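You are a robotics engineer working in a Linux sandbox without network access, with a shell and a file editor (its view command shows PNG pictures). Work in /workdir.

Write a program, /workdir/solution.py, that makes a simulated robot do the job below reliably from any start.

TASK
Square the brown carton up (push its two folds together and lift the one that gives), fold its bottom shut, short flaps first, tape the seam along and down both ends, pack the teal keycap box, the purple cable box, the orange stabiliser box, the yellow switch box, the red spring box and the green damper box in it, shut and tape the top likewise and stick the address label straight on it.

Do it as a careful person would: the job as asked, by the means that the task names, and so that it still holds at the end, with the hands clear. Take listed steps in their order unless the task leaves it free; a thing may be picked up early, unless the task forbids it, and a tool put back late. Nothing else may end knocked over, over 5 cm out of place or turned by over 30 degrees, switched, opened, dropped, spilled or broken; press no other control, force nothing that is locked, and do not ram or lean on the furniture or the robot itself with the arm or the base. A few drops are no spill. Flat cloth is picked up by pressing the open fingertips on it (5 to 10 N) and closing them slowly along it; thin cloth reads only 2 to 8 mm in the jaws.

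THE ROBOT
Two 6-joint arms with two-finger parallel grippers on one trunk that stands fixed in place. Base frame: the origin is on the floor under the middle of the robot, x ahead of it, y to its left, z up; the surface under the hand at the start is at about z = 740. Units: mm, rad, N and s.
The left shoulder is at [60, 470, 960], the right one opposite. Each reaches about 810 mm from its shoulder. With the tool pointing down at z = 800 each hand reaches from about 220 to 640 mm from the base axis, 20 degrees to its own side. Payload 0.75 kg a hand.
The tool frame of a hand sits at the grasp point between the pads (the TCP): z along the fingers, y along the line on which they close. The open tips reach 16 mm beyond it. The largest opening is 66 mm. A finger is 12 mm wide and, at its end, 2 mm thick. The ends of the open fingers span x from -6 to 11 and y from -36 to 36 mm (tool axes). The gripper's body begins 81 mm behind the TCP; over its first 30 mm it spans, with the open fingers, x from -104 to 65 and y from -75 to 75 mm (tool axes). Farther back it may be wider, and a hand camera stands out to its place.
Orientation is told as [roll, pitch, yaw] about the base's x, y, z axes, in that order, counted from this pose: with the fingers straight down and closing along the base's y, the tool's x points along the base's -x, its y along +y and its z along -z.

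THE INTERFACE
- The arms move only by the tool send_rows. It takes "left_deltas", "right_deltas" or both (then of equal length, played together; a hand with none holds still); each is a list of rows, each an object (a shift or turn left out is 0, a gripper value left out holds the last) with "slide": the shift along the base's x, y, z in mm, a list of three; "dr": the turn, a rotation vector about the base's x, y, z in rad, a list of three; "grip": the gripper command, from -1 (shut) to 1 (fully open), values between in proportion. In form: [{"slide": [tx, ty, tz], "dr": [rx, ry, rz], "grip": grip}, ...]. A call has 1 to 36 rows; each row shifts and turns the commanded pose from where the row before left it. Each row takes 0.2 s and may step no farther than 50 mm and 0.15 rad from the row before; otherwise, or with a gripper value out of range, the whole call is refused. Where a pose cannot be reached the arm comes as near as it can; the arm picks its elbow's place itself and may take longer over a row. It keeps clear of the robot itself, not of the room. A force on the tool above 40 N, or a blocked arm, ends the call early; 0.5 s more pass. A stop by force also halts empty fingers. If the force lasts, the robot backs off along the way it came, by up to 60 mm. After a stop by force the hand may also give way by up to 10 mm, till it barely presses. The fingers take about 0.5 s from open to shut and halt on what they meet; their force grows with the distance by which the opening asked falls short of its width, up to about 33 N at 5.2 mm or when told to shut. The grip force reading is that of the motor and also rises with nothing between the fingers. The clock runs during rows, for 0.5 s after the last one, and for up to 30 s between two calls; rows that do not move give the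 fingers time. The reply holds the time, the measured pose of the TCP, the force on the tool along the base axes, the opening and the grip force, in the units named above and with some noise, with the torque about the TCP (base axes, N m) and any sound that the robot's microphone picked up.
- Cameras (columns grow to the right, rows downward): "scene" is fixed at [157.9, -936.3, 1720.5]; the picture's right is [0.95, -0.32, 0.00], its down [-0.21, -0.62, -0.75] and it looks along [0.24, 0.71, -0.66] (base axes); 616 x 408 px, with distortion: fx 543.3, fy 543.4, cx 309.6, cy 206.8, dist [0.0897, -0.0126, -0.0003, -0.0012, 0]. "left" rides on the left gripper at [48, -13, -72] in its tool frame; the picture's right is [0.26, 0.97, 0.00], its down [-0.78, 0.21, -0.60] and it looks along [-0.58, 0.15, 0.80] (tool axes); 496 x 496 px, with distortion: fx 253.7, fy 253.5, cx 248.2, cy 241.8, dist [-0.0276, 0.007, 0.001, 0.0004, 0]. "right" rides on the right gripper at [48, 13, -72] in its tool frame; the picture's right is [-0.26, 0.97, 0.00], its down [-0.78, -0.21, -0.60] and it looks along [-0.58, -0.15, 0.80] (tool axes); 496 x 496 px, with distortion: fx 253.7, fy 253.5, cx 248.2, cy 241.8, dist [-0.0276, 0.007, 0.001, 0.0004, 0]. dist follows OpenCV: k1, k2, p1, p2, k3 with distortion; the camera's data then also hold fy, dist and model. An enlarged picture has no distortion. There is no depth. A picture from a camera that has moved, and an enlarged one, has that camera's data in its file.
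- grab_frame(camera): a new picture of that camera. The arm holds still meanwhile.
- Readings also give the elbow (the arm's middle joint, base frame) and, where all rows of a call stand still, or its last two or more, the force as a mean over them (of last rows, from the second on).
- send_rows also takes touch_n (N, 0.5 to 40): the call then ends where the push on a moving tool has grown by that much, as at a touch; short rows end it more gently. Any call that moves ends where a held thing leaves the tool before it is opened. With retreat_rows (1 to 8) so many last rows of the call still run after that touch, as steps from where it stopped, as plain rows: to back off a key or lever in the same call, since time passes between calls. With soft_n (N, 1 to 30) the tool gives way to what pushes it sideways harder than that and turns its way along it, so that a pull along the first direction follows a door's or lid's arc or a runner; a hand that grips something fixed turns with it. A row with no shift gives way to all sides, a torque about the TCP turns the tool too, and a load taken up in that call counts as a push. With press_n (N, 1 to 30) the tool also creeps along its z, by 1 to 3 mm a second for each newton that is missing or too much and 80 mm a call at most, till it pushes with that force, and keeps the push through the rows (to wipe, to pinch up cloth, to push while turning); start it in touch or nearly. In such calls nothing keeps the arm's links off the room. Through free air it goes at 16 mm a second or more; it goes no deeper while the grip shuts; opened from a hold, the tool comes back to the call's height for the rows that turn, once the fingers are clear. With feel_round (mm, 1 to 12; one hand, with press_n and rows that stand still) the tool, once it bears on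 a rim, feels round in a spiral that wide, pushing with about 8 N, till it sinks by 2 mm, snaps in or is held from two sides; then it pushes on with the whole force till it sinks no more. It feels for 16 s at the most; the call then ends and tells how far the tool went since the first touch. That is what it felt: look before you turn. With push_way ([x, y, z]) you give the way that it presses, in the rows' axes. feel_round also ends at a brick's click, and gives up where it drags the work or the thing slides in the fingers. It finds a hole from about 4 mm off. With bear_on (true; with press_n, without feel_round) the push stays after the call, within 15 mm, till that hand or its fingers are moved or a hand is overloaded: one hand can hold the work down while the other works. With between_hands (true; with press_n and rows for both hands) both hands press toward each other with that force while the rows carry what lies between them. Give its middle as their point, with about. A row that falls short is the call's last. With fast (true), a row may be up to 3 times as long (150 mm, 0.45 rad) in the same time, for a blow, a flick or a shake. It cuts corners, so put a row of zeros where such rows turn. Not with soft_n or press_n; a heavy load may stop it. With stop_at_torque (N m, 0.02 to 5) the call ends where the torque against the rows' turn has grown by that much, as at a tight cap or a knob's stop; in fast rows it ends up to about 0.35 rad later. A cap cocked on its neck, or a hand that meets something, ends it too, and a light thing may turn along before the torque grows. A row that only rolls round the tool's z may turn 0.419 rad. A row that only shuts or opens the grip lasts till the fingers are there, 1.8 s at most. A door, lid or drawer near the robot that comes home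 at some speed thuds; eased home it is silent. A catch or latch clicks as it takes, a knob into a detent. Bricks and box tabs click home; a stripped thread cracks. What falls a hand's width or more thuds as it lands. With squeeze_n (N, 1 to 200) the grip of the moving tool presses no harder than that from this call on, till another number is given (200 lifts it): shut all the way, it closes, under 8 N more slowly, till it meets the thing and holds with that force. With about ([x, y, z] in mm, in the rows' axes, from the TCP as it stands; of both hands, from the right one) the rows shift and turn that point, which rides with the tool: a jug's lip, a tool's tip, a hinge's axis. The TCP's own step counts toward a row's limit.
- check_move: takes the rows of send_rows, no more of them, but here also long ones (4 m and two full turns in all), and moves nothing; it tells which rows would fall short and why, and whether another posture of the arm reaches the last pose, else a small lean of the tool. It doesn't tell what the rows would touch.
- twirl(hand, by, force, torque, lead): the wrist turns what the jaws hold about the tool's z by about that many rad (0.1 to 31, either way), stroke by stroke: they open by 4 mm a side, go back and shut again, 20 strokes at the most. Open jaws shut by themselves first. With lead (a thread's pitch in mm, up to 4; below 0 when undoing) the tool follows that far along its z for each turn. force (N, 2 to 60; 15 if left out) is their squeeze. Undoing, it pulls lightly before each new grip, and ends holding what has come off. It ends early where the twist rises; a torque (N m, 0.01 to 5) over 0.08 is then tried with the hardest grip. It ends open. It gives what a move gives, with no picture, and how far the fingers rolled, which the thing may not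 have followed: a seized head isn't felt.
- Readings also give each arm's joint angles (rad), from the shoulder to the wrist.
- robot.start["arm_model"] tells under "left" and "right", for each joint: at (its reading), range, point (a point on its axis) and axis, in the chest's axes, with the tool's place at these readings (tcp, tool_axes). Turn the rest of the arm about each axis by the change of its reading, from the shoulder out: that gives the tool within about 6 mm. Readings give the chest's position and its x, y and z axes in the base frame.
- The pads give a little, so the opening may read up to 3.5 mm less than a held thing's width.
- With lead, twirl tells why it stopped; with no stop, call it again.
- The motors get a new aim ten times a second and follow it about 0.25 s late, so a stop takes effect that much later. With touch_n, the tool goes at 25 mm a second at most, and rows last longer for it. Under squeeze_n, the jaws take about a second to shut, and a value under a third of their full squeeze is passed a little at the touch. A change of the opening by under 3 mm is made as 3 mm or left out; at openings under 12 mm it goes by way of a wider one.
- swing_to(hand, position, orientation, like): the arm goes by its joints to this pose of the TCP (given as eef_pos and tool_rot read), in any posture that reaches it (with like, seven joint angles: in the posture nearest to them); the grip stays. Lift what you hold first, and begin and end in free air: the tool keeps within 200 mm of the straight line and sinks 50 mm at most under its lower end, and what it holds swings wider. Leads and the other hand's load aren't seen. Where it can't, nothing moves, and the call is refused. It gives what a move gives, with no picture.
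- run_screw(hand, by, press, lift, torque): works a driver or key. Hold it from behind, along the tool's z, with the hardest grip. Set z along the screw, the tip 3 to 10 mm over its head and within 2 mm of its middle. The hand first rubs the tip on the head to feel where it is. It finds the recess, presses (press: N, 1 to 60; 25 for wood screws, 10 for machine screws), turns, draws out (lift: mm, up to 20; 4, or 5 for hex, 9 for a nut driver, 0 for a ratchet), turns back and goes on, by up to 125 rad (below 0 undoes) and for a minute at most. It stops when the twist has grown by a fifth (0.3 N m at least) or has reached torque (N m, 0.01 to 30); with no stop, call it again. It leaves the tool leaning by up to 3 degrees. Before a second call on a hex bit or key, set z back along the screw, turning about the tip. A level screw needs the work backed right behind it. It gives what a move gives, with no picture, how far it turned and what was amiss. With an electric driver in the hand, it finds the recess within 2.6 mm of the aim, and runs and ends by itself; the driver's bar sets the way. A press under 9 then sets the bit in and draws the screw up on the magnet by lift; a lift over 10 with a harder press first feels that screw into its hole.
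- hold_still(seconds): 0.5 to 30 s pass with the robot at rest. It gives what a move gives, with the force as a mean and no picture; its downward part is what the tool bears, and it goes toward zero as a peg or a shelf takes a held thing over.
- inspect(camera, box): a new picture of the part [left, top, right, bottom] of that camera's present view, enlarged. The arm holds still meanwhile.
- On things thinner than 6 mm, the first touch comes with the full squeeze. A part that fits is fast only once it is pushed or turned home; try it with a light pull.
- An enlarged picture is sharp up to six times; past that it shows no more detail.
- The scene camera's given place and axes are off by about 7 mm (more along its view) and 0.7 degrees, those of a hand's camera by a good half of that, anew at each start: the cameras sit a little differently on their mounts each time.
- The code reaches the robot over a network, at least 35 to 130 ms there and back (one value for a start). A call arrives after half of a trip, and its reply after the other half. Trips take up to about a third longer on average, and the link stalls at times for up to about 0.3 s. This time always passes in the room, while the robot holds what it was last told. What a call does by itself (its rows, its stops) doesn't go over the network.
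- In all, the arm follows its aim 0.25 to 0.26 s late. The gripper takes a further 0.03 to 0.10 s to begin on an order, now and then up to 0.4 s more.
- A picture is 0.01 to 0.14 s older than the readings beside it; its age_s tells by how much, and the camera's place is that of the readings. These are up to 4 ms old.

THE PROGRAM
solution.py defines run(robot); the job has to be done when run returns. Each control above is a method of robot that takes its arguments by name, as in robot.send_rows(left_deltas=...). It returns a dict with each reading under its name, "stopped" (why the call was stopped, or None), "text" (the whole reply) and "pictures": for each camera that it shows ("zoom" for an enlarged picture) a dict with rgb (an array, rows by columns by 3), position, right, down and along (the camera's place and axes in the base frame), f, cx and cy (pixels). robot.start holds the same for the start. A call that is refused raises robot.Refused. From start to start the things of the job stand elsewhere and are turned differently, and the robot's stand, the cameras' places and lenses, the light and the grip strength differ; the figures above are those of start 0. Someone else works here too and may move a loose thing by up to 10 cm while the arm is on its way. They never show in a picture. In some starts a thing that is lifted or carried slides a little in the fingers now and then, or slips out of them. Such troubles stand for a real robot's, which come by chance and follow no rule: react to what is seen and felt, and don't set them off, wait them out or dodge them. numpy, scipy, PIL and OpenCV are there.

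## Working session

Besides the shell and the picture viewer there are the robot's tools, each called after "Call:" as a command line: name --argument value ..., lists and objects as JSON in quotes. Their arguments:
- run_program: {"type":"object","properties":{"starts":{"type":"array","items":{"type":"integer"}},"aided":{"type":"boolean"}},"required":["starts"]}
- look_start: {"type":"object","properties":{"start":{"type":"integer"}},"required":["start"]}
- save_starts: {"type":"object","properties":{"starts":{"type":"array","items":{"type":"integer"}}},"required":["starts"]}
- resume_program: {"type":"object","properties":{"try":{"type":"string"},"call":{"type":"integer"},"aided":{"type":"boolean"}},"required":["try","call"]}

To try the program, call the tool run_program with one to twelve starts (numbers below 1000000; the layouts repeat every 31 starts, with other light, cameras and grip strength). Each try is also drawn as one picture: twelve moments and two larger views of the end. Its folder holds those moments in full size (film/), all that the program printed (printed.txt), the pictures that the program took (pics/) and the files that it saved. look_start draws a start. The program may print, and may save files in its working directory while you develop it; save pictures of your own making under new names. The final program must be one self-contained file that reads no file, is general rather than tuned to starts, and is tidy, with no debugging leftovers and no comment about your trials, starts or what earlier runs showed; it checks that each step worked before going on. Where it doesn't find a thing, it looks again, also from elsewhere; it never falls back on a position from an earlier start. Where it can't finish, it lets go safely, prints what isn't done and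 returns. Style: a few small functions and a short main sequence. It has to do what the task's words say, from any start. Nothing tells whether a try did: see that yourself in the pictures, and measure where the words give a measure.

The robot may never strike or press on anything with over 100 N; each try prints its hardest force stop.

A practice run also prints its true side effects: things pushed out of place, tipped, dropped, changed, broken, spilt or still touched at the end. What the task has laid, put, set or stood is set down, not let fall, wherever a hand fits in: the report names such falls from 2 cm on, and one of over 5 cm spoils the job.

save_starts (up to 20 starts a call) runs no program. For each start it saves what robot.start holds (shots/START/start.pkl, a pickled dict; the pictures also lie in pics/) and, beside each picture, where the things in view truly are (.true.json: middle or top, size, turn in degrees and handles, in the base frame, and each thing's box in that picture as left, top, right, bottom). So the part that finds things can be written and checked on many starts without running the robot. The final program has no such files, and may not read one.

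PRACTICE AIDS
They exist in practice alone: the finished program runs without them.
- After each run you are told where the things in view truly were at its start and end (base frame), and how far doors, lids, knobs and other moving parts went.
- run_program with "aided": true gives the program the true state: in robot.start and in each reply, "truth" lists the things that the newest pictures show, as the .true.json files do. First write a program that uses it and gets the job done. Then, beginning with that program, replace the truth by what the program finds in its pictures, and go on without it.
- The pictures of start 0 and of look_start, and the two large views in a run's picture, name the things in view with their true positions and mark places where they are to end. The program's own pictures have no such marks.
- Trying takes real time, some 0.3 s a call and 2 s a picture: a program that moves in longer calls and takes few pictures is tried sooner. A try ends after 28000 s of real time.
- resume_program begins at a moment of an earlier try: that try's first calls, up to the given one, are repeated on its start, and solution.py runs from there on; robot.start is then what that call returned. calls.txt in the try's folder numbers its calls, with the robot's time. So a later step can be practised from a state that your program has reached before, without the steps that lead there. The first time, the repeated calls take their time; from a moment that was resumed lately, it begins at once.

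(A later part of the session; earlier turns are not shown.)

```bash
cd /workdir && cat src/e_job.py
```

```text
from d_ways import *


# ---------------------------------------------------------------- the job

LOOKOUTS = np.radians([[33, 12, 75, 21, 104, 90], [31, 6, 81, 48, 75, 61], [51, -2, 89, 3, 67, 118], [68, 1, 113, -19, 61, 71],
                       [22, 3, 76, -7, 96, -40], [-9, -21, 104, 0, 98, -29], [-23, -36, 137, 70, 75, 21]])
SEARCH = [(480, 330), (480, -330), (450, 60), (450, -60), (330, 420), (620, 380), (400, -480)]
REST = np.radians([10, -30, 105, 0, 75, 0])
PACKING = level(368, 38, TABLE + 50, -15)          # where the open carton is within reach for packing and for taping


def require(condition, complaint):
    if not condition:
        raise Failed(complaint)


class Watcher(Rig):
    """The robot and what it knows of the things before it. A thing that is not among the obstacles is held or lost."""

    def __init__(self, robot):
        super().__init__(robot)
        self.at, self.homes, self.table, self.carton, self.outcomes = {}, {}, None, None, []

    def view(self, arm):
        return View(self.robot.grab_frame(camera=arm.side)["pictures"][arm.side], arm)

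    def look(self, arm, point, distance=390, steeper=0):
        poses = [T for T in looks(arm, point, distance, steeper)
                 if any(abs(q[4]) > 0.5 and self.clearance(arm, q) > 30 for q in arm.postures(T))]
        require(poses, f"the {arm.side} hand finds no place to look from")
        self.travel(arm, *[[T] for T in poses], grip=None if arm.holds else 1)
        return self.view(arm)

    def rest(self, arm):
        self.travel(arm, [arm.true(REST)])

    def note(self, name, pose):
        self.at[name], self.obstacles[name] = pose, placed(pose, bulk(name))
        return pose

    def survey(self):
        """Look the table over from many sides, which also shows how the arms err, and find every thing."""
        views = []
        for q in LOOKOUTS:
            self.play({arm: arm.sweep(q) for arm in self.arms}, free=True)
            views += [self.view(arm) for arm in self.arms]
        require(calibrate(self.arms, views) > 200, "the pictures share too little to tell where the hands are")
        for arm in self.arms:
            arm.white = np.median([view.white / view.white[1] for view in views if view.arm is arm], axis=0)
        for view in views:
            view.balance()
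        self.table = table_top(views)
        too_high = np.median([self.search(name, views)[2, 3] - THINGS[name][2] - TABLE for name in BOXES])
        for arm in self.arms:
            arm.base = shifted(arm.base, -too_high * UP)
        for view in views:
            view.place()
        for name in THINGS:
            self.search(name, views)
        flat, _ = self.at.pop("flat carton"), self.obstacles.pop("flat carton")
        cartons = [Carton(None).moved(flat @ level(0, 0, 0, yaw) @ frame(p=(-80, 0, 75))) for yaw in (0, 180)]
        self.adopt(max((carton.match(views) for carton in cartons), key=lambda found: found[0])[1])

    def search(self, name, views=()):
        """Find a thing anywhere on the table, looking from more and more places."""
        views, anywhere = list(views), np.maximum.accumulate(self.table) & (PLAN[..., 0] < 770)
        places = ([self.at[name][:2, 3]] if name in self.at else []) + SEARCH
        while True:
            pose = locate(name, views, anywhere, TABLE, self.at.get(name)) if views else None
            if pose is not None:
                return self.note(name, pose)
            require(places, f"found no {name} thing")
            x, y = places.pop(0)
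            views.append(self.look(self.arms[int(y < 0)], vec(x, y, TABLE), 380))
            tipped = locate_tipped_gun(views[-1], anywhere) if name == "gun" else None
            if tipped is not None:
                self.lay_gun_flat(tipped)
                views = [self.look(self.right, tipped[:3, 3], 380)]

    def search_carton(self, name):
        """Whether a lost box has fallen into the open carton."""
        middle = self.carton.pose()[:3, 3]
        pose = locate(name, [self.look(self.left, middle, 300, 28)], around(middle, 105), TABLE + 25)
        if pose is not None and self.carton.contains(pose):
            self.note(name, pose)
        return name in self.obstacles

    def lay_gun_flat(self, pose):
        """Right the tape gun after a fall has left it on its edge."""
        ways = [righting(pose, self.homes.get("gun", pose), dip, roll) for dip in (60, 80) for roll in (0, 180)]
        way = ways[self.travel(self.right, *ways, grip=0.42)]
        for poses, grip in ((way[1:2], -1), (way[2:5], 1)):
            self.go(self.right, *poses, step=10)
            self.grip(self.right, grip)
        self.go(self.right, *way[5:], free=True)

    def recheck(self, arm, name):
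        """Look at a thing from where the hand is, and make sure that it has not been moved."""
        before, _ = self.at[name], self.obstacles.pop(name)
        pose = locate(name, [self.view(arm)], around(before[:3, 3], 130), before[2, 3] - THINGS[name][2], before)
        require(pose is not None, f"the {name} thing is gone")
        self.note(name, pose)
        require(np.linalg.norm(pose[:3, 3] - before[:3, 3]) < 18 and pose[:3, 0] @ before[:3, 0] > 0.98, f"the {name} thing has been moved")

    def adopt(self, carton):
        self.carton, self.outcomes, self.obstacles["carton"] = carton, [], [carton.bulk()]

    def see_carton(self, *arms):
        """Look at the carton, and tell from the pictures whether it is as before or one of the outcomes of the last move."""
        options = self.outcomes + [self.carton]
        self.obstacles["carton"] = [options[0].bulk()]
        for distance, enough in ((390, 0.62), (470, 0.58), (330, 0.5)):
            views = [self.look(arm, options[0].bulk()[0][:3, 3], distance) for arm in arms or self.arms]
            found = [carton.match(views) for carton in options]
            if max(share for share, _ in found) < enough:
                found += [carton.moved(seek(carton.blocks(), "card", views, 120, 35) @ carton.pose()).match(views) for carton in options]
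            share, carton = max(found, key=lambda option: option[0])
            if share > enough:
                self.adopt(carton)
                return carton
        raise Failed("the carton is not as it should be")

    def hold(self, arm, name, hold):
        arm.carry(name, hold, corners(bulk(name)), *LOADS[name])

    def seat(self, arm):
        """Measure how the held thing sits in the hand."""
        view, name = self.view(arm), arm.holds
        tool = view.pose @ inverse(arm.eye @ arm.mount)
        x, _, length = fit(lambda x: placed(tool @ nudge(x) @ inverse(arm.hold), THINGS[name][1]), "cool" if name == "gun" else name,
                           [view], np.zeros(6), [0.02, 0.1, 0.02, 8, 2, 8], (30, 20, 10, 5, 3))
        if length > 35:
            self.hold(arm, name, arm.hold @ inverse(nudge(x)))

    def perform(self, ways, step=12, free=False):
        """Bring the shut hands to their ways and move them along these together."""
        for arm, way in ways.items():
            self.travel(arm, way, grip=-1)
        self.together(ways, step, free)

    def wait(self, seconds):
        self.robot.hold_still(seconds=seconds)


class Mover(Watcher):
    """Takes things and puts them down."""

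    def approach(self, arm, name, holds, far, near, opening):
        """Bring the open hand to a thing in the best of these grasps, looking on the way, and give that grasp."""
        ways = [[clear_of(name, T, far), T, shifted(T, (far + 15) * UP)] for T in self.at[name] @ np.array(holds)]
        hold = holds[self.travel(arm, *ways, grip=1)]
        for _ in range(2):
            self.recheck(arm, name)
            self.settle(arm, clear_of(name, self.at[name] @ hold, near))
        self.go(arm, self.at[name] @ hold, step=10, grip=opening)
        return hold

    def take(self, arm, name, holds, seated=None):
        """Pick a box or the tape gun up. seated: the grasp that results, if the thing rights itself in the fingers."""
        far, near, opening, squeeze, least, most = (100, 50, 0.3, 200, 17, 27) if name == "gun" else (60, 36, 1, 20, 30, 62)
        if self.carton.contains(self.at[name]):
            far, opening = 150, 0.75
        hold = self.approach(arm, name, holds, far, near, opening)
        del self.obstacles[name]
        if not least < self.grip(arm, -1, squeeze) < most:
            self.grip(arm, 1)
            raise Failed(f"the fingers missed the {name} thing")
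        self.hold(arm, name, hold if seated is None else seated)
        self.homes.setdefault(name, self.at[name])
        self.go(arm, shifted(self.at[name] @ hold, (far + 15) * UP), step=12, free=True)
        require(arm.gap > least, f"the {name} thing slipped")

    def put(self, arm, *ways):
        """Carry the held thing along the best of these ways of its own and set it down at the end."""
        name, way = arm.holds, ways[self.travel(arm, *[[pose @ arm.hold for pose in way] for way in ways])]
        require(arm.gap > 17, f"the {name} thing slipped")
        self.seat(arm)
        if name == "gun":          # if its head has sunk in the fingers, the table lifts it again
            self.hold(arm, name, frame(GUN_GRASP[:3, :3], arm.hold[:3, 3]))
        tools = [pose @ arm.hold for pose in way]
        self.go(arm, *tools[1:-1], free=True)
        self.go(arm, (tools[-1], -(2 + 0.7 * arm.weight) * UP), step=7)
        arm.carry()
        self.grip(arm, 0.2 if name == "gun" else 0.6)
        self.note(name, way[-1])
        del self.homes[name]
        self.go(arm, clear_of(name, tools[-1], 55), *tools[-3::-1], free=True)

    def put_back(self, arm):
        self.put(arm, *(lowering(self.homes["gun"], (0, -10, 10)) if arm.holds == "gun" else lowering(self.at[arm.holds])))

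    def let_go(self):
        """Draw the hands clear of whatever they touch, and put back a box or the gun that they hold."""
        for arm in self.arms:
            if arm.holds in LOADS and arm.gap < 17:
                arm.carry()
            if not arm.holds and 0.8 < arm.gap < 40:
                self.grip(arm, arm.gap / 33 - 0.4)
            arm.anchor()
            if self.clearance(arm, arm.q) < 25:
                T = shifted(backed(arm.true(), 45), 5 * UP)
                with suppress(Failed):
                    self.go(arm, T, shifted(T, 70 * UP), free=True)
        for arm in self.arms:
            if arm.holds in LOADS:
                self.rest(self.arms[arm is self.left])
                self.put_back(arm)

    def can_hold(self, arm, name, T, more=()):
        """Whether the open hand can be at T, with nothing but the named thing near it."""
        return (max(arm.stretch(T), arm.stretch(backed(T, 60))) < 590 and bool(arm.postures(T))
                and distance(self.things(name) + list(more), apply(T, HULL)).min() > 2)

    def grasps(self, arm, name, box, leans=LEANS, off=0, more=()):
        """The leans in which the arm can take a box, the most upright first, each with the tool's poses on the box."""
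        for lean in leans:
            holds = [H for H in box_grasps(*lean, off) if self.can_hold(arm, name, box @ H, more)]
            if holds:
                yield lean, holds

    def carry(self, arm, name, spots):
        """Move a box to the first of the spots that its hand can reach."""
        options = list(self.grasps(arm, name, self.at[name]))
        for spot in spots:
            for (pitch, _), holds in options:
                seated = box_grasps(pitch, 0)[0]
                ways = [way for way in lowering(spot) if self.can_hold(arm, name, way[-1] @ seated) and arm.stretch(way[0] @ seated) < 610]
                if ways:
                    self.take(arm, name, holds, seated)
                    return self.put(arm, *ways)
        raise Failed(f"there is no room within reach for the {name} box")

    def free_spots(self, name, room, standing, leans):
        """Places on the table, outside the room that the work needs, from which the left hand can take a box."""
        half, found = THINGS[name][1][0][1], []
        gaps = distance(self.things(name) + room, cells(TABLE + 10).reshape(-1, 3)).reshape(self.table.shape)
        for yaw in (90, 0, 45, 135):
            needed = footprint([(HERE, half), (HERE, vec(12, 36, 1))], yaw) < 8
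            fits = cv2.erode(((gaps > 0) & self.table).astype(np.uint8), needed.astype(np.uint8), borderValue=0)[::2, ::2]
            found += [(x - 2 * y + 15 * (yaw != 90), level(x, y, TABLE + half[2], yaw)) for x, y in PLAN[::2, ::2][fits > 0] if x > 285 and y > 0]
        for _, spot in sorted(found, key=lambda option: option[0]):
            if any(self.grasps(self.left, name, spot, leans, SLOTS[name][4], standing)):
                yield spot


class Job(Mover):
    """The steps of the task. Each can be begun again after a mishap."""

    def recover(self):
        """Get the hands clear and find out anew where things are."""
        self.let_go()
        if self.carton is not None:
            self.see_carton()
            for name in set(self.at) - set(self.obstacles):
                if not (name in BOXES and self.carton.under and self.search_carton(name)):
                    self.search(name)

    def plan_work(self):
        """Choose where the carton is to lie and stand, clear of the tape gun."""
        edge = apply(self.at["gun"], ROLL[:3, 3])[1] + 54
        fold = max(edge + 50, -250)
        self.flat, self.slide = level(400, fold + 195, TABLE + 8, -90), max(65, fold + 215)
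        self.standing = level(385, max(15, edge + 138), TABLE + 129, -90)
        self.taping = level(385 - 0.6 * max(0, edge + 147), max(-20, edge + 127), TABLE + 129, -22)

    def middle(self):
        """The middle of the flat carton."""
        return level(*self.carton.place) @ frame(p=(80, 0, -75))

    def clear_room(self):
        """Set aside the boxes that lie where the carton and the hands need room, or where the left hand cannot get at them."""
        left, standing = self.left, [block(PACKING, (-125, -155, -50), (125, 155, 130))]
        room = [(blend(self.middle(), self.flat, t), vec(205, 136, 50)) for t in np.linspace(0, 1, 6)] + standing
        room += [block(self.flat, (-345, -48, -50), (0, 48, 50)), block(self.flat, (self.slide - 330, -110, -50), (0, 110, 50)),
                 block(PACKING, (-40, 0, -50), (40, 245, 50))]
        for name in sorted(BOXES, key=lambda name: -self.at[name][1, 3]):
            if not any(self.grasps(left, name, self.at[name])):
                spot = apply(self.middle(), np.clip(apply(inverse(self.middle()), [380, 30, 0]), [-140, -70, 22], [140, 70, 22]))
                self.carry(self.right, name, [level(*spot, yaw) for yaw in (45, 20, 70, 0, 90, 135)])
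                self.rest(self.right)
            if distance(room, corners(self.obstacles[name])).min() < 0 or not any(self.grasps(left, name, self.at[name], more=standing)):
                self.carry(left, name, chain(*[self.free_spots(name, room, standing, leans) for leans in (LEANS[:1], LEANS[:25])]))
< truncated lines 284-309 >
...g(F, 2, 24), lifting(F, 85)], grip=-1)
        felt = shifted(F, self.feel_table(right, lifting(F, 2, 24)[0]) * UP)
        self.together({left: [at_fold(F, 55, lift=3), *[at_fold(F, dip, 0, push) for _, push, dip in steps]],
                       right: [lifting(felt, 2, 24), *[lifting(felt, skew, 0, push) for skew, push, _ in steps]]}, 7)
        self.wait(3)
        self.go(right, *[lifting(felt, skew, 0, 2) for skew in (75, 60)], lifting(felt, 45, 15), lifting(felt, 32, 30), free=True)
        self.go(left, at_fold(F, 50, -15, lift=5), at_fold(F, 55, -30, lift=60), free=True)

    def bend_over(self):
        """Raise the half open carton and bend it on so far that it springs back to square."""
        left, right, skew = self.left, self.right, min(self.carton.skew, 80)
        F = level(*self.carton.place[:2], TABLE, self.carton.place[3])
        slide = max(0, self.slide - 80 + apply(inverse(F), self.flat[:3, 3])[0])
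        steps = [(max(a, skew), part * slide) for a, part in ((0, 0), (45, 0), (62, 0), (70, 0), (82, 0.3), (92, 1))]
        ways = {left: [at_fold(F, 55, -14, lift=45), at_fold(F, 55, -14, lift=4), *[at_fold(F, 60 - a / 5.5, x, 4, 4 + (a > 65)) for a, x in steps]],
                right: [cradling(F, skew, 65, 25, lift=50), cradling(F, skew, 65, 25),
                        *[cradling(F, a, np.interp(a, [70, 92], [65, 60]), x, 4) for a, x in steps]]}
        beyond = [cradling(F, skew, 58, slide, 2, down=down) for skew, down in ((97, 12), (110, 11), (125, 9), (135, 7))]
        self.outcomes = [self.carton.moved(F @ frame(p=(x, 0, 83)), skew=skew) for x, skew in ((slide + 15, 90), (slide, 55), (slide / 2, 50))]
        self.travel(left, ways[left], grip=-1)
        self.travel(right, ways[right] + beyond, grip=0.515)
        right.carry(point=TIP + [0, 25, 0])
        self.together(ways, 10)
        self.go(right, beyond[0], step=6)
        self.go(left, at_fold(F, 45, slide - 35, lift=30), at_fold(F, 60, slide - 200, lift=120), step=25, free=True)
        self.go(right, *beyond[1:], step=8)
        self.wait(5)
        self.go(right, *[cradling(F, skew, 58, slide, down=1) for skew in (125, 110, 95)], cradling(F, 85, 55, slide + 20, lift=45), free=True)
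        right.carry()

    def square_up(self):
        if self.carton.skew < 15:
            self.lay_ready()
            self.break_open()
            require(self.see_carton().skew > 15, "the fold did not lift")
        if abs(self.carton.skew - 90) > 8:
            self.bend_over()
            require(abs(self.see_carton().skew - 90) <= 8, "the carton does not stay square")

    def stand(self, arm, goal):
        """Take the carton by a long flap and carry it, just clear of the table, till it stands bottom up at goal."""
        carton, way = self.carton, []
        for t in np.linspace(0, 1, 9):
            tilt, T = carton.tilt * (1 - t), blend(level(*carton.place), goal, t)
            T[2, 3] = TABLE + 12 + 129 * np.cos(np.radians(tilt)) + 83 * np.sin(np.radians(tilt))
            way.append(pinching(arm, T @ frame(about([1, 0, 0], tilt))))
        T, self.outcomes = pinching(arm, carton.pose()), [carton.moved(goal, tilt=0)]
        self.travel(arm, [shifted(backed(T, 50), 12 * UP), T] + way, grip=0.4)
        self.settle(arm, shifted(backed(T, 42), 9 * UP))
        self.go(arm, backed(T, 22), T, step=12)
        require(0.8 < self.grip(arm, -1) < 7, "the fingers missed the flap")
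        self.go(arm, *way)
        self.go(arm, pinching(arm, goal), step=6)
        self.grip(arm, 0.2)
        self.settle(arm, backed(arm.true(), 70))
        require(self.see_carton().stands_at(goal, 25, 12) and self.carton.tilt == 0, "the carton does not stand at its place")

    def stand_up(self):
        if self.carton.tilt:
            self.stand(self.right, self.standing)

    def expect_folds(self, sides, angle):
        self.outcomes = [self.carton.folded(some, angle) for some in (sides, sides[:1], sides[1:])]

    def fold(self, ways, sides, angle):
        """Bend two flaps at once, hold them till the creases have set, and see that they spring back to about this angle."""
        self.expect_folds(sides, angle)
        self.perform({arm: way for arm, (way, _) in ways.items()})
        self.wait(5)
        self.together({arm: back for arm, (_, back) in ways.items()}, free=True)
        require(np.abs(self.see_carton().flaps[sides] - angle).max() < 22, "a flap is not folded")

    def fold_short_flaps(self):
        self.fold({arm: tucking(arm, self.carton.pose(), 90 * arm.sign) for arm in self.arms}, SHORT, 92)

    def fold_long_flaps(self):
        if self.carton.flaps[LEFT] < 20 and not self.carton.stands_at(self.taping, 15, 8):
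            self.rest(self.right)
            self.stand(self.left, self.taping)
        self.fold({arm: closing(arm, self.carton) for arm in self.arms}, LONG, 50)

    def roll(self, B, *places, push=(0, 0), step=7):
        """Take the roller through these places, pushing along the seam and upward with these forces."""
        self.sounds = ""
        self.go(self.right, *[(rolling(B, *place) @ self.right.hold, B[:3, [0, 2]] @ push) for place in places], step=step)

    def start_tape(self, B):
        """Stick the end of the tape on the far wall and draw it up to the edge."""
        for force in (9, 11, 13):
            self.roll(B, (160, 40, 15), (150, 5, 5), (138, 0, 5), step=12)
            self.roll(B, (128, 0, 5), (128, 40, 12), push=(-force, 0), step=4)
            if "rip" in self.sounds:
                return self.roll(B, (118, 68, 20), (108, 70, 20), step=5)
        raise Failed("the tape does not take")

    def cut_tape(self, B):
        """Tip the gun till its blade meets the tape, which is kept taut."""
        for x, z, lean in ((-128, 0, 46), (-130, 0, 39), (-132, 0, 32), (-135, 2, 25), (-138, 5, 18)):
            self.roll(B, (x, z, lean), push=(11, -1))
            if "snap" in self.sounds:
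                return self.roll(B, (-165, z, lean), (-175, 90, lean), step=12)
        raise Failed("the tape was not cut")

    def tape(self):
        """Run the tape up the far end, along the seam and down the near end, and cut it."""
        left, right, place = self.left, self.right, PACKING if self.carton.under else self.taping
        self.adopt(self.carton.folded(LONG, 50))
        if not self.carton.stands_at(place, 22, 10):
            self.move_carton(place)
        self.take(right, "gun", [GUN_GRASP])
        self.seat(right)
        B = self.see_carton(left).pose()
        way, aside = straddling(B)
        self.travel(left, way + aside, grip=1)
        self.settle(left, way[0][0])
        self.go(left, *way[1:], step=8)
        self.obstacles["carton"] = [self.carton.folded(LONG, 90).bulk()]
        self.travel(right, [rolling(B, *place) @ right.hold for place in
                            ((160, 95, 30), (160, 40, 15), (150, 5, 5), (115, 65, 15), (0, 65, 15), (-115, 65, 45), (-130, -10, 55), (-130, -10, 30))])
        self.seat(right)
        self.start_tape(B)
        self.roll(B, (108, 63, 20), (-5, 63, 15), push=(0, -12))
        self.go(left, *aside, step=12)
        way, back = steadying(B)
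        self.travel(left, way, grip=-1)
        self.go(left, *way[1:], step=10)
        self.roll(B, (-105, 63, 45), push=(0, -12))
        self.roll(B, (-130, 60, 52), push=(0, -6))
        self.roll(B, (-135, 36, 54))
        self.roll(B, (-128, 36, 54), (-128, 3, 53), push=(12, -1), step=5)
        self.cut_tape(B)
        self.go(left, *back, free=True)
        self.adopt(self.carton.folded(LONG, 90))
        B = self.see_carton(left).pose()
        require(shows_tape(self.view(left), B), "the tape does not lie along the seam")
        self.rest(left)

    def return_gun(self):
        if "gun" in self.homes:
            if not self.right.holds:
                self.take(self.right, "gun", [GUN_GRASP])
            self.put_back(self.right)

    def move_carton(self, goal, over=False):
        """Carry the carton to goal between the open hands."""
        carton = self.carton
        ways = {arm: clamping(arm, carton.pose(), goal, over) for arm in self.arms}
        self.outcomes = [carton.moved(goal, skew=180 - carton.skew, flaps=np.zeros(4), under=90) if over else carton.moved(goal)]
        for arm, (way, back) in ways.items():
            self.travel(arm, way + back, grip=0.7)
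        self.together({arm: way for arm, (way, _) in ways.items()}, 18)
        self.together({arm: back for arm, (_, back) in ways.items()}, 8, free=True)
        self.see_carton()

    def turn_over(self):
        if not self.carton.under:
            self.move_carton(PACKING, over=True)
        require(self.carton.under, "the carton is not turned over")
        if not self.carton.stands_at(PACKING, 15, 7):
            self.move_carton(PACKING)

    def spread_flaps(self):
        self.fold({arm: spreading(arm, self.carton.pose()) for arm in self.arms}, LONG, -57)

    def pack(self, name):
        left, (x, y, height, yaw, off), standing = self.left, SLOTS[name], self.obstacles["carton"]
        if self.carton.contains(self.at[name]):
            inside = inverse(self.carton.pose()) @ self.at[name]
            if np.linalg.norm(inside[:3, 3] - [x, y, height - 25]) < 12 and abs(np.sin(np.radians(heading(inside[:3, 0]) - yaw))) < 0.2:
                return
            holds = [min(box_grasps(0, 0, off), key=lambda H: np.abs(apply(inside @ H, [-20, 0, 0])[0]))]
        else:
            if not any(self.grasps(left, name, self.at[name], LEANS[:1], off)):
                self.carry(left, name, self.free_spots(name, standing, standing, LEANS[:1]))
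            _, holds = next(self.grasps(left, name, self.at[name], LEANS[:1], off), (None, None))
            require(holds, f"the {name} box is out of reach")
        self.take(left, name, holds, box_grasps(0, 0, off)[0])
        self.put(left, *stowing(left, self.see_carton(self.right).pose(), name))

    def shut_top(self):
        """Fold the short flaps, and hold the far one down till a long flap lies on it."""
        left, right, B = self.left, self.right, self.see_carton().pose()
        if self.carton.flaps[LEFT] > 20:
            return self.fold({arm: closing(arm, self.carton) for arm in self.arms}, LONG, 50)
        way, back = tucking(left, B, 90)
        self.perform({left: way[:1] + way, right: holding_down(B)})
        self.wait(5)
        self.go(left, *back, free=True)
        self.adopt(self.carton.folded(SHORT, 92))
        self.expect_folds(LONG, 50)
        way, back = closing(left, self.carton)
        self.perform({left: way})
        T = holding_down(B)[-1][0]
        self.go(right, T, backed(T, 110), free=True)
        other, away = closing(right, self.carton)
        self.perform({right: other})
        self.wait(5)
        self.together({left: back, right: away}, free=True)
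        require(self.see_carton().flaps[LONG].min() > 38, "a long flap is not folded")

    def take_label(self):
        """Pinch the end of the label that stands out from the feeder, and peel it off."""
        right = self.right
        self.approach(right, "label", [PEELING], 60, 42, 0.6)
        T, out = self.at["label"] @ PEELING, -self.at["label"][:3, 0]
        self.grip(right, -1)
        right.carry("label", LABEL_GRASP, [[50, y, -30] for y in (-38, 38)], 0, (-38, 0, 0), (-38, 0, 0))
        self.go(right, *[shifted(T, back * out + lift * UP) for back, lift in ((0, 15), (15, 45), (30, 120))], step=6, free=True)

    def stick_label(self):
        """Lay the label on the top, free end first, and press it down."""
        left, right, B = self.left, self.right, self.carton.pose()
        if not right.holds:
            self.take_label()
        hover, press = laying(B, 42, 15), dabbing(B, 45, -38)
        self.travel(left, [backed(press[0][0], 130), *press], grip=1)
        self.travel(right, [laying(B, rise, lift) @ LABEL_GRASP for rise, lift in ((42, 40), (42, 15), (0, 0))])
        self.go(right, hover @ LABEL_GRASP, free=True)
        x, _, length = fit(lambda x: bent_label(hover @ level(*x[:4]), x[4]), "white", [self.view(left)], [0, 0, 0, 0, 12], [4, 4, 1.5, 6, 8])
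        if length < 20:
            right.carry()
            raise Failed("the label is not in the hand")
        hold = inverse(level(*x[:4])) @ LABEL_GRASP
        self.go(right, *[laying(B, rise) @ hold for rise in (42, 32, 21, 10, 0)], step=6)
        self.grip(left, -1)
        self.go(left, *press[:3], step=8)
        self.grip(right, -0.65)
        right.carry()
        T = laying(B, 0) @ hold
        self.go(right, backed(T, 32), shifted(backed(T, 45), 70 * UP), step=8, free=True)
        self.rest(right)
        self.go(left, press[3])

    def smooth_label(self):
        """Press the label down all over, and see that it lies straight."""
        left, B = self.left, self.carton.pose()
        self.perform({left: [step for x in (22, -16, 60) for y in (-38, -14, -62) for step in dabbing(B, x, y)]}, 10)
        self.settle(left, backed(left.true(), 80))
        middle = apply(B, [22, -38, 52])
        label = locate("label", [self.look(left, middle, 300)], around(middle, 40), middle[2] - 75, level(*middle, self.carton.place[3]))
        require(label is not None and label[:3, 0] @ B[:3, 0] > 0.99, "the label does not lie straight on the carton")
        self.rest(left)


def attempt(job, step):
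    """Do a step; after a mishap get clear, look again and begin it anew. Tells whether it is done."""
    for number in range(7):
        try:
            if number:
                job.recover()
            step()
            return True
        except (Failed, job.robot.Refused) as reason:
            print("Mishap:", reason)
    return False


def plan_of(job):
    return [("look round", job.survey), ("choose the places", job.plan_work), ("make room", job.clear_room),
            ("square the carton up", job.square_up), ("stand it on its top", job.stand_up),
            ("fold the short flaps", job.fold_short_flaps), ("fold the long flaps", job.fold_long_flaps),
            ("tape the bottom", job.tape), ("put the tape gun back", job.return_gun),
            ("turn the carton over", job.turn_over), ("open it wide", job.spread_flaps),
            *[(f"pack the {name} box", lambda name=name: job.pack(name)) for name in BOXES],
            ("shut the top", job.shut_top), ("tape the top", job.tape), ("put the tape gun back", job.return_gun),
            ("stick the label on", job.stick_label), ("smooth it down", job.smooth_label)]


def run(robot):
    job = Job(robot)
    steps = plan_of(job)
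    for number, (_, step) in enumerate(steps):
        if not attempt(job, step):
            with suppress(Failed, robot.Refused):
                job.let_go()
                job.grip(job.right, 1)
            print("Not done:", ", ".join(name for name, _ in steps[number:]))
            return
    print("The carton is packed, taped and labelled.")
```

```bash
cd /workdir && cat src/a_core.py
```

```text
import re
from contextlib import suppress
from itertools import chain, combinations, product
from typing import NamedTuple

import cv2
import numpy as np
from scipy.spatial.transform import Rotation

TABLE = 740.0
UP = np.array([0.0, 0.0, 1.0])
TIP = np.array([2.5, 0.0, 16.0])          # middle of the shut fingertips, tool axes
LIMITS = np.array([[-3.05, 3.05], [-1.81, 1.22], [0.04, 3.10], [-3.05, 3.05], [-1.83, 2.19], [-3.05, 3.05]])
LEEWAY = np.array([0, 0, 0, 0, 0, 0.17])          # a hand that falls this short in its roll still does its work
STIFFNESS = np.array([157.0, 280, 400, 76, 170, 40]) * 1000          # N mm a radian
LIMP = np.array([0, 3.0, 1.85, 8.3, 4.6, 0]) / 1e6                   # radians of sag for each N mm of the arm's weight
UPPER_ARM, FOREARM, HAND = np.array([59.55, 0.0, 300.0]), 300.0, 199.8
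SHELF = ((255, 785), (130, 850))          # how far ahead and how high the robot's own frame reaches
HULL = np.array([[2, y, z] for y in (-38, 0, 38) for z in (16, -35)] + [[x, y, -95] for x in (-30, 30) for y in (-80, 80)]
                + [[x, y, z] for x in (-104, 0, 65) for y in (-35, 35) for z in (-81, -140)], float)     # outline of a hand


class Failed(Exception):
    """A step that did not work."""


class Short(Failed):
    """An arm that could not follow its rows."""


# ---------------------------------------------------------------- geometry

def vec(*values):
    return np.array(values, float)


def unit(v):
    return np.asarray(v, float) / np.linalg.norm(v)


def turn(v):
    return cv2.Rodrigues(np.asarray(v, float).reshape(3, 1))[0]


def turn_of(R):
    return Rotation.from_matrix(R).as_rotvec()


def about(axis, degrees):
    return turn(unit(axis) * np.radians(degrees))


def rot_y(a):
    c, s = np.cos(a), np.sin(a)
    return np.array([[c, 0, s], [0, 1, 0], [-s, 0, c]])


def rot_z(a):
    c, s = np.cos(a), np.sin(a)
    return np.array([[c, -s, 0], [s, c, 0], [0, 0, 1]])


def frame(R=np.eye(3), p=(0, 0, 0)):
    T = np.eye(4)
    T[:3, :3], T[:3, 3] = R, p
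    return T


def inverse(T):
    return frame(T[:3, :3].T, -T[:3, :3].T @ T[:3, 3])


def apply(T, points):
    return np.asarray(points, float) @ T[:3, :3].T + T[:3, 3]


def shifted(T, v):
    return frame(T[:3, :3], T[:3, 3] + v)


def backed(T, distance):
    """The pose of a tool drawn back along its fingers."""
    return shifted(T, -distance * T[:3, 2])


def nudge(v):
    """The frame that six numbers stand for: a turn and a shift."""
    return frame(turn(v[:3]), v[3:6])


def level(x, y, z, yaw):
    return frame(rot_z(np.radians(yaw)), [x, y, z])


def heading(v):
    return np.degrees(np.arctan2(v[1], v[0]))


def blend(A, B, t):
    return frame(turn(t * turn_of(B[:3, :3] @ A[:3, :3].T)) @ A[:3, :3], A[:3, 3] + t * (B[:3, 3] - A[:3, 3]))


def pointing(azimuth, dip, roll=0.0):
    """Tool axes: fingers toward azimuth, dip degrees below level; at roll 0 they close level, camera underneath."""
    return rot_z(np.radians(azimuth)) @ rot_y(np.radians(90 + dip)) @ rot_z(np.radians(roll))


def tip_at(point, R, offset=TIP):
    return frame(R, np.asarray(point, float) - R @ offset)


def resample(knots, shares):
    """States at these shares of the way along a list of states."""
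    return np.array([np.interp(shares, np.linspace(0, 1, len(knots)), column) for column in np.array(knots).T]).T


def camera_frame(picture):
    R = np.array([picture["right"], picture["down"], picture["along"]]).T
    return frame(Rotation.from_matrix(R).as_matrix(), picture["position"])


# ---------------------------------------------------------------- the arms

class Arm:
    """One arm: its kinematics, how they err, and where it was last told to be."""

    def __init__(self, side, reading):
        self.side, self.sign = side, -1 if side == "left" else 1
        self.shoulder = vec(60, -470 * self.sign, 960)
        self.offsets, self.base, self.mount = np.zeros(6), np.eye(4), np.eye(4)          # errors of the joints, the foot and the camera
        self.lag, self.white = np.zeros(6), None
        self.carry()
        self.read(reading)
        self.eye = inverse(self.told) @ camera_frame(reading["pictures"][side])
        self.anchor()

    def carry(self, name=None, hold=np.eye(4), points=np.zeros((0, 3)), weight=0.0, centre=TIP, point=TIP):
        """Note what the hand holds and the tool's pose on it; on the thing: its outline, its centre and where it pushes."""
        self.holds, self.hold, self.weight = name, hold, weight
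        self.load, self.centre, self.point = (apply(inverse(hold), p) for p in (points, centre, point))

    def read(self, reading):
        self.q = np.array(reading[self.side + "_joint angles"])[[0, 1, 3, 4, 5, 6]]
        R = Rotation.from_euler("xyz", reading[self.side + "_tool_rot"]).as_matrix() @ np.diag([-1.0, 1, -1])
        self.told = frame(R, reading[self.side + "_eef_pos"])
        self.force = np.array(reading[self.side + "_contact_force"])
        self.gap = reading[self.side + "_finger_gap"]

    def anchor(self):
        """Take the present place as the one that was asked for; only right while nothing is pressed on."""
        self.goal, self.push, self.rise = self.q.copy(), np.zeros(3), 0
        self.sent = self.q + self.give(self.q, self.push)[0]
        self.aim = self.forward(self.sent + self.lag)

    def chain(self, q):
        """The joints' axes, a point on each, and the tool's pose."""
        waist = rot_z(self.sign * q[0])
        upper = waist @ rot_y(q[1])
        fore = upper @ rot_y(q[2]) @ rot_z(self.sign * q[3])
        hand = fore @ rot_y(q[4]) @ rot_z(self.sign * q[5])
        elbow = self.shoulder + upper @ UPPER_ARM
        wrist = elbow + FOREARM * fore[:, 2]
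        axes = np.array([self.sign * UP, waist[:, 1], waist[:, 1], self.sign * fore[:, 2], fore[:, 1], self.sign * hand[:, 2]])
        return axes, np.array([self.shoulder, self.shoulder, elbow, wrist, wrist, wrist]), frame(hand, wrist + HAND * hand[:, 2])

    def forward(self, q):
        return self.chain(q)[2]

    def torques(self, q, push):
        """What the joints must give to bear the arm itself, and to bear its load and push with this force."""
        axes, pivots, T = self.chain(q)
        places = np.array([pivots[2], pivots[3], T[:3, 3], apply(T, self.centre), apply(T, self.point)])
        forces = np.r_[np.outer([8.2, 9.5, 4.4, self.weight], UP), [push]]
        each = np.einsum("jk,ijk->ij", axes, np.cross(places[:, None] - pivots, forces[:, None]))
        each[0, 2:] = 0
        return each[:3].sum(axis=0), each[3:].sum(axis=0)

    def solutions(self, T):
        """Joint angles for a pose, with the wrist bent either way."""
        d = T[:3, 3] - HAND * T[:3, 2] - self.shoulder
        upper, crank = np.linalg.norm(UPPER_ARM), np.arctan2(UPPER_ARM[0], UPPER_ARM[2])
        c = (d @ d - upper ** 2 - FOREARM ** 2) / (2 * upper * FOREARM)
        if abs(c) > 0.995:
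            return []
        bend, waist = np.arccos(c), np.arctan2(d[1], d[0])
        lean = np.arctan2(np.hypot(d[0], d[1]), d[2]) - np.arctan2(FOREARM * np.sin(bend), upper + FOREARM * c)
        M = (rot_z(waist) @ rot_y(lean + bend)).T @ T[:3, :3]
        return [vec(self.sign * waist, lean - crank, bend + crank, self.sign * np.arctan2(f * M[1, 2], f * M[0, 2]),
                    f * np.arccos(np.clip(M[2, 2], -1, 1)), self.sign * np.arctan2(f * M[2, 1], -f * M[2, 0]))
                for f in (1, -1)]

    def true(self, q=None):
        return self.base @ self.forward((self.q if q is None else q) + self.offsets)

    def postures(self, T, near=None):
        """Readings at which the tool truly is at T: all there are, or only the one that follows on near."""
        found = [q - self.offsets for q in self.solutions(inverse(self.base) @ T)]
        if near is not None and found:
            for q in found:
                q[[3, 5]] += 2 * np.pi * np.round((near - q)[[3, 5]] / (2 * np.pi))
            found = [min(found, key=lambda q: np.abs(q - near).sum())]
        return [q for q in found if (q > LIMITS[:, 0] - LEEWAY).all() and (q < LIMITS[:, 1] + LEEWAY).all()]

    def stretch(self, T):
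        """How far the wrist is from the shoulder in this pose."""
        return np.linalg.norm(backed(T, HAND)[:3, 3] - self.shoulder)

    def eased(self, T):
        """The pose, leaning a little toward the shoulder if the arm would else be too short for it."""
        pivot, wrist = apply(T, self.point), backed(T, HAND)[:3, 3]
        axis = np.cross(wrist - pivot, unit(self.shoulder - wrist))
        lean = np.clip((self.stretch(T) - 593) / np.linalg.norm(axis), 0, 0.3)
        return frame(turn(lean * unit(axis)), pivot) @ shifted(T, -pivot)

    def outline(self, q):
        """Points on the hand, on what it holds and round the forearm."""
        _, pivots, T = self.chain(q + self.offsets)
        forearm = np.linspace(pivots[3], pivots[2], 4)[:, None] + 35 * np.r_[np.eye(3), -np.eye(3)]
        return apply(self.base, np.r_[apply(T, np.r_[HULL, self.load]), forearm.reshape(-1, 3)])

    def give(self, q, push):
        """How far the soft joints yield to weight and push, and how far each trails its command by friction."""
        own, other = self.torques(q, push)
        return LIMP * own + other / STIFFNESS, vec(2.6, 8.5 + 0.0015 * abs(own[1] + other[1]), 5.5, 3, 5, 1.6) / 1000

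    def row(self, state):
        """The row that brings the joints to state[:6] and the push to state[6:], with their trailing made up for."""
        self.goal, self.push = state[:6], state[6:]
        extra, limit = self.give(self.goal, self.push)
        q = self.goal + extra
        self.lag = np.clip(self.lag + 10 * (q - self.sent), -limit, limit)
        aim, last = shifted(self.forward(np.clip(q + self.lag, *LIMITS.T)), self.rise * UP), self.aim
        slide, dr = aim[:3, 3] - last[:3, 3], turn_of(aim[:3, :3] @ last[:3, :3].T)
        slide, dr = slide * min(1, 49 / max(np.linalg.norm(slide), 1e-9)), dr * min(1, 0.148 / max(np.linalg.norm(dr), 1e-9))
        self.sent, self.aim = q, frame(turn(dr) @ last[:3, :3], last[:3, 3] + slide)
        return {"slide": slide.tolist(), "dr": dr.tolist()}

    def line(self, poses, step=20.0, start=None):
        """States along straight lines through the poses, one for each row. A pose may come as (pose, push)."""
        state = np.r_[self.goal, self.push] if start is None else start
        q, pushed, path = state[:6], state[6:], []
        last = self.true(q)
        for pose in poses:
            T, push = (pose[0], np.asarray(pose[1], float)) if isinstance(pose, tuple) else (pose, np.zeros(3))
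            n = int(max(np.linalg.norm(T[:3, 3] - last[:3, 3]) / step, np.linalg.norm(push - pushed) / step,
                        np.linalg.norm(turn_of(T[:3, :3] @ last[:3, :3].T)) / min(0.11, step / 150))) + 1
            for t in np.arange(1, n + 1) / n:
                found = self.postures(self.eased(blend(last, T, t)), q)
                if not found:
                    raise Failed(f"the {self.side} arm cannot reach {np.round(T[:3, 3])}")
                q = found[0]
                path.append(np.r_[q, pushed + t * (push - pushed)])
            last, pushed = T, push
        return path

    def best(self, *ways):
        """Of several ways through poses, the one that suits the arm best: its number and the posture to begin it in."""
        options = []
        ways = [[pose[0] if isinstance(pose, tuple) else pose for pose in poses] for poses in ways]
        for number, poses in enumerate(ways):
            for q in self.postures(self.eased(poses[0])):
                try:
                    path = np.array([q] + [state[:6] for state in self.line(poses, 25, np.r_[q, 0, 0, 0])])
                except Failed:
                    continue
                slack = np.minimum(path - LIMITS[:, 0], LIMITS[:, 1] - path).min()
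                cost = 6 * np.abs(np.diff(path, axis=0)).max() + 8 * max(0, 0.25 - slack) + 0.1 * np.abs(q - self.goal).sum()
                options.append((cost + 0.3 * number / len(ways), number, q))
        if not options:
            raise Failed(f"the {self.side} arm cannot reach {np.round(ways[0][-1][:3, 3])}")
        return min(options, key=lambda option: option[0])[1:]

    def sweep(self, *postures):
        """States on the way through postures, each joint turning evenly."""
        path, knots = [], [self.goal]
        for b in postures:
            a = knots[-1]
            if a[4] * b[4] < 0:          # the other joints wait while the wrist passes through straight
                straight = a + a[4] / (a[4] - b[4]) * (b - a)
                knots += [np.r_[straight[:4], np.clip(q[4], -0.3, 0.3), straight[5]] for q in (a, b)]
            knots.append(b)
        for a, b in zip(knots, knots[1:]):
            poses = [self.forward(q) for q in np.linspace(a, b, 9)]
            pace = max(max(np.linalg.norm(A[:3, 3] - B[:3, 3]) / 36, np.linalg.norm(turn_of(A[:3, :3] @ B[:3, :3].T)) / 0.12)
                       for A, B in zip(poses, poses[1:]))
            n = int(max(8 * pace, np.abs(b - a).max() / 0.14)) + 1
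            path += [np.r_[q, 0, 0, 0] for q in np.linspace(a, b, n + 1)[1:]]
        return path


class Rig:
    """The robot with its two arms."""

    def __init__(self, robot):
        self.robot = robot
        self.left, self.right = Arm("left", robot.start), Arm("right", robot.start)
        self.arms = (self.left, self.right)
        self.reply, self.obstacles, self.sounds = robot.start, {}, ""

    def send(self, rows, **options):
        self.reply = self.robot.send_rows(**{arm.side + "_deltas": r for arm, r in rows.items()}, **options)
        for arm in self.arms:
            arm.read(self.reply)
        self.sounds += " ".join(line for line in self.reply["text"].splitlines() if line.startswith("heard"))
        if self.reply["stopped"]:
            for arm in rows:
                arm.anchor()
                arm.aim = arm.told
            raise Failed(self.reply["stopped"].split(";")[0])

    def play(self, paths, grips=None, free=False):
        """Play joint paths together, the shorter one slowed down. An arm that meets the trunk goes on a little higher."""
        n = max(map(len, paths.values()))
        times = np.r_[np.arange(1, n), n - 0.4, n - 0.1, n] / n          # easing off keeps the soft joints from overshooting
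        paths = {arm: resample([np.r_[arm.goal, arm.push], *path], times) for arm, path in paths.items()}
        done = 0
        while done < len(times):
            before = {arm: (arm.sent, arm.lag, arm.aim) for arm in paths}
            rows = {arm: [arm.row(state) for state in path[done:done + 36]] for arm, path in paths.items()}
            for arm, grip in (grips or {}).items():
                if grip is not None:
                    rows[arm][0]["grip"] = grip
            self.send(rows)
            short = re.search(r"(left|right) hand out of reach.*?row (\d+)", self.reply["text"])
            for arm in paths if short else ():
                arm.sent, arm.lag, arm.aim = before[arm]
                for state in paths[arm][done:done + int(short[2]) - (arm.side == short[1])]:
                    arm.row(state)
                arm.rise += 5 * (arm.side == short[1])
            if short and max(arm.rise for arm in paths) > 30 * ("robot's body" in self.reply["text"]):
                for arm in paths:
                    arm.anchor()
                raise Short(f"the {short[1]} arm falls short")
            done += int(short[2]) - 1 if short else 36
        if free:
            for arm in paths:
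                arm.anchor()

    def together(self, ways, step=15.0, free=False, grips=None):
        """Move the arms through their poses in step with each other."""
        paths = {arm: [np.r_[arm.goal, arm.push]] for arm in ways}
        for poses in zip(*ways.values()):
            parts = {arm: [paths[arm][-1]] + arm.line([pose], step, paths[arm][-1]) for arm, pose in zip(ways, poses)}
            shares = np.linspace(0, 1, max(map(len, parts.values())))[1:]
            for arm, part in parts.items():
                paths[arm].extend(resample(part, shares))
        self.play({arm: path[1:] for arm, path in paths.items()}, grips, free)

    def go(self, arm, *poses, step=15.0, free=False, grip=None):
        self.together({arm: poses}, step, free, {arm: grip})

    def clearance(self, arm, q):
        """How far the arm in this posture keeps from the table, the things on it, the trunk and the other arm."""
        points, other = arm.outline(q), self.arms[arm is self.left]
        gaps = [points[:, 2].min() - TABLE, *[np.maximum(points[:, 0] - x, points[:, 2] - z).min() for x, z in SHELF],
                np.linalg.norm(points[:, None] - other.outline(other.goal), axis=2).min() - 45]
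        return min(gaps + [(np.abs(apply(inverse(T), points)) - half).max(axis=1).min() for T, half in self.things()])

    def things(self, but=None):
        """The blocks that everything on the table takes up."""
        return [bulk for name, blocks in self.obstacles.items() if name != but for bulk in blocks]

    def way(self, arm, q):
        """A path to the posture q that keeps clear of everything, if need be by way of raised postures."""
        a = arm.goal

        def raised(p, share, waist=None):
            return np.r_[p[0] if waist is None else waist, p[1:3] + share * (vec(-0.45, 1.85) - p[1:3]), p[3:]]

        def hoisted(p, share):
            return (arm.postures(shifted(arm.true(p), 330 * share * UP), p) or [p])[0]

        detours = [()] + [[lift(p, share) for p in vias] for share in (0.25, 0.5, 1.0) for lift in (raised, hoisted)
                          for vias in (((a + q) / 2,), (q,), (a,), (a, q))]
        detours.append((raised(a, 1), raised(a, 1, 0.2), raised(q, 1, 0.2), raised(q, 1)))
        ends, best = [self.clearance(arm, p) for p in (a, q)], (-np.inf, None)
        for vias in detours:
            path = arm.sweep(*vias, q)
            spare = min(self.clearance(arm, state[:6]) - min(35, ends[0] - 4 + 4 * i, ends[1] - 4 + 4 * (len(path) - i - 1))
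                        for i, state in enumerate(path))
            best = max(best, (spare, path), key=lambda option: option[0])
            if spare >= 0:
                break
        if best[0] < -25:
            raise Failed(f"the {arm.side} arm finds no clear way")
        return best[1]

    def travel(self, arm, *ways, grip=None):
        """Go through free air to the beginning of the best of these ways, and tell which that is."""
        number, q = arm.best(*ways)
        for _ in range(3):
            with suppress(Short):
                self.play({arm: self.way(arm, q)}, {arm: grip}, free=True)
            if np.abs(arm.q - q).max() < 0.35:
                return number
        raise Failed(f"the {arm.side} arm did not get to its place")

    def settle(self, arm, T):
        """Take up what is left of the way to T, in free air."""
        arm.anchor()
        self.go(arm, T, free=True)

    def grip(self, arm, value, squeeze=200):
        self.send({arm: [{"grip": value}]}, squeeze_n=squeeze)
        return arm.gap
```

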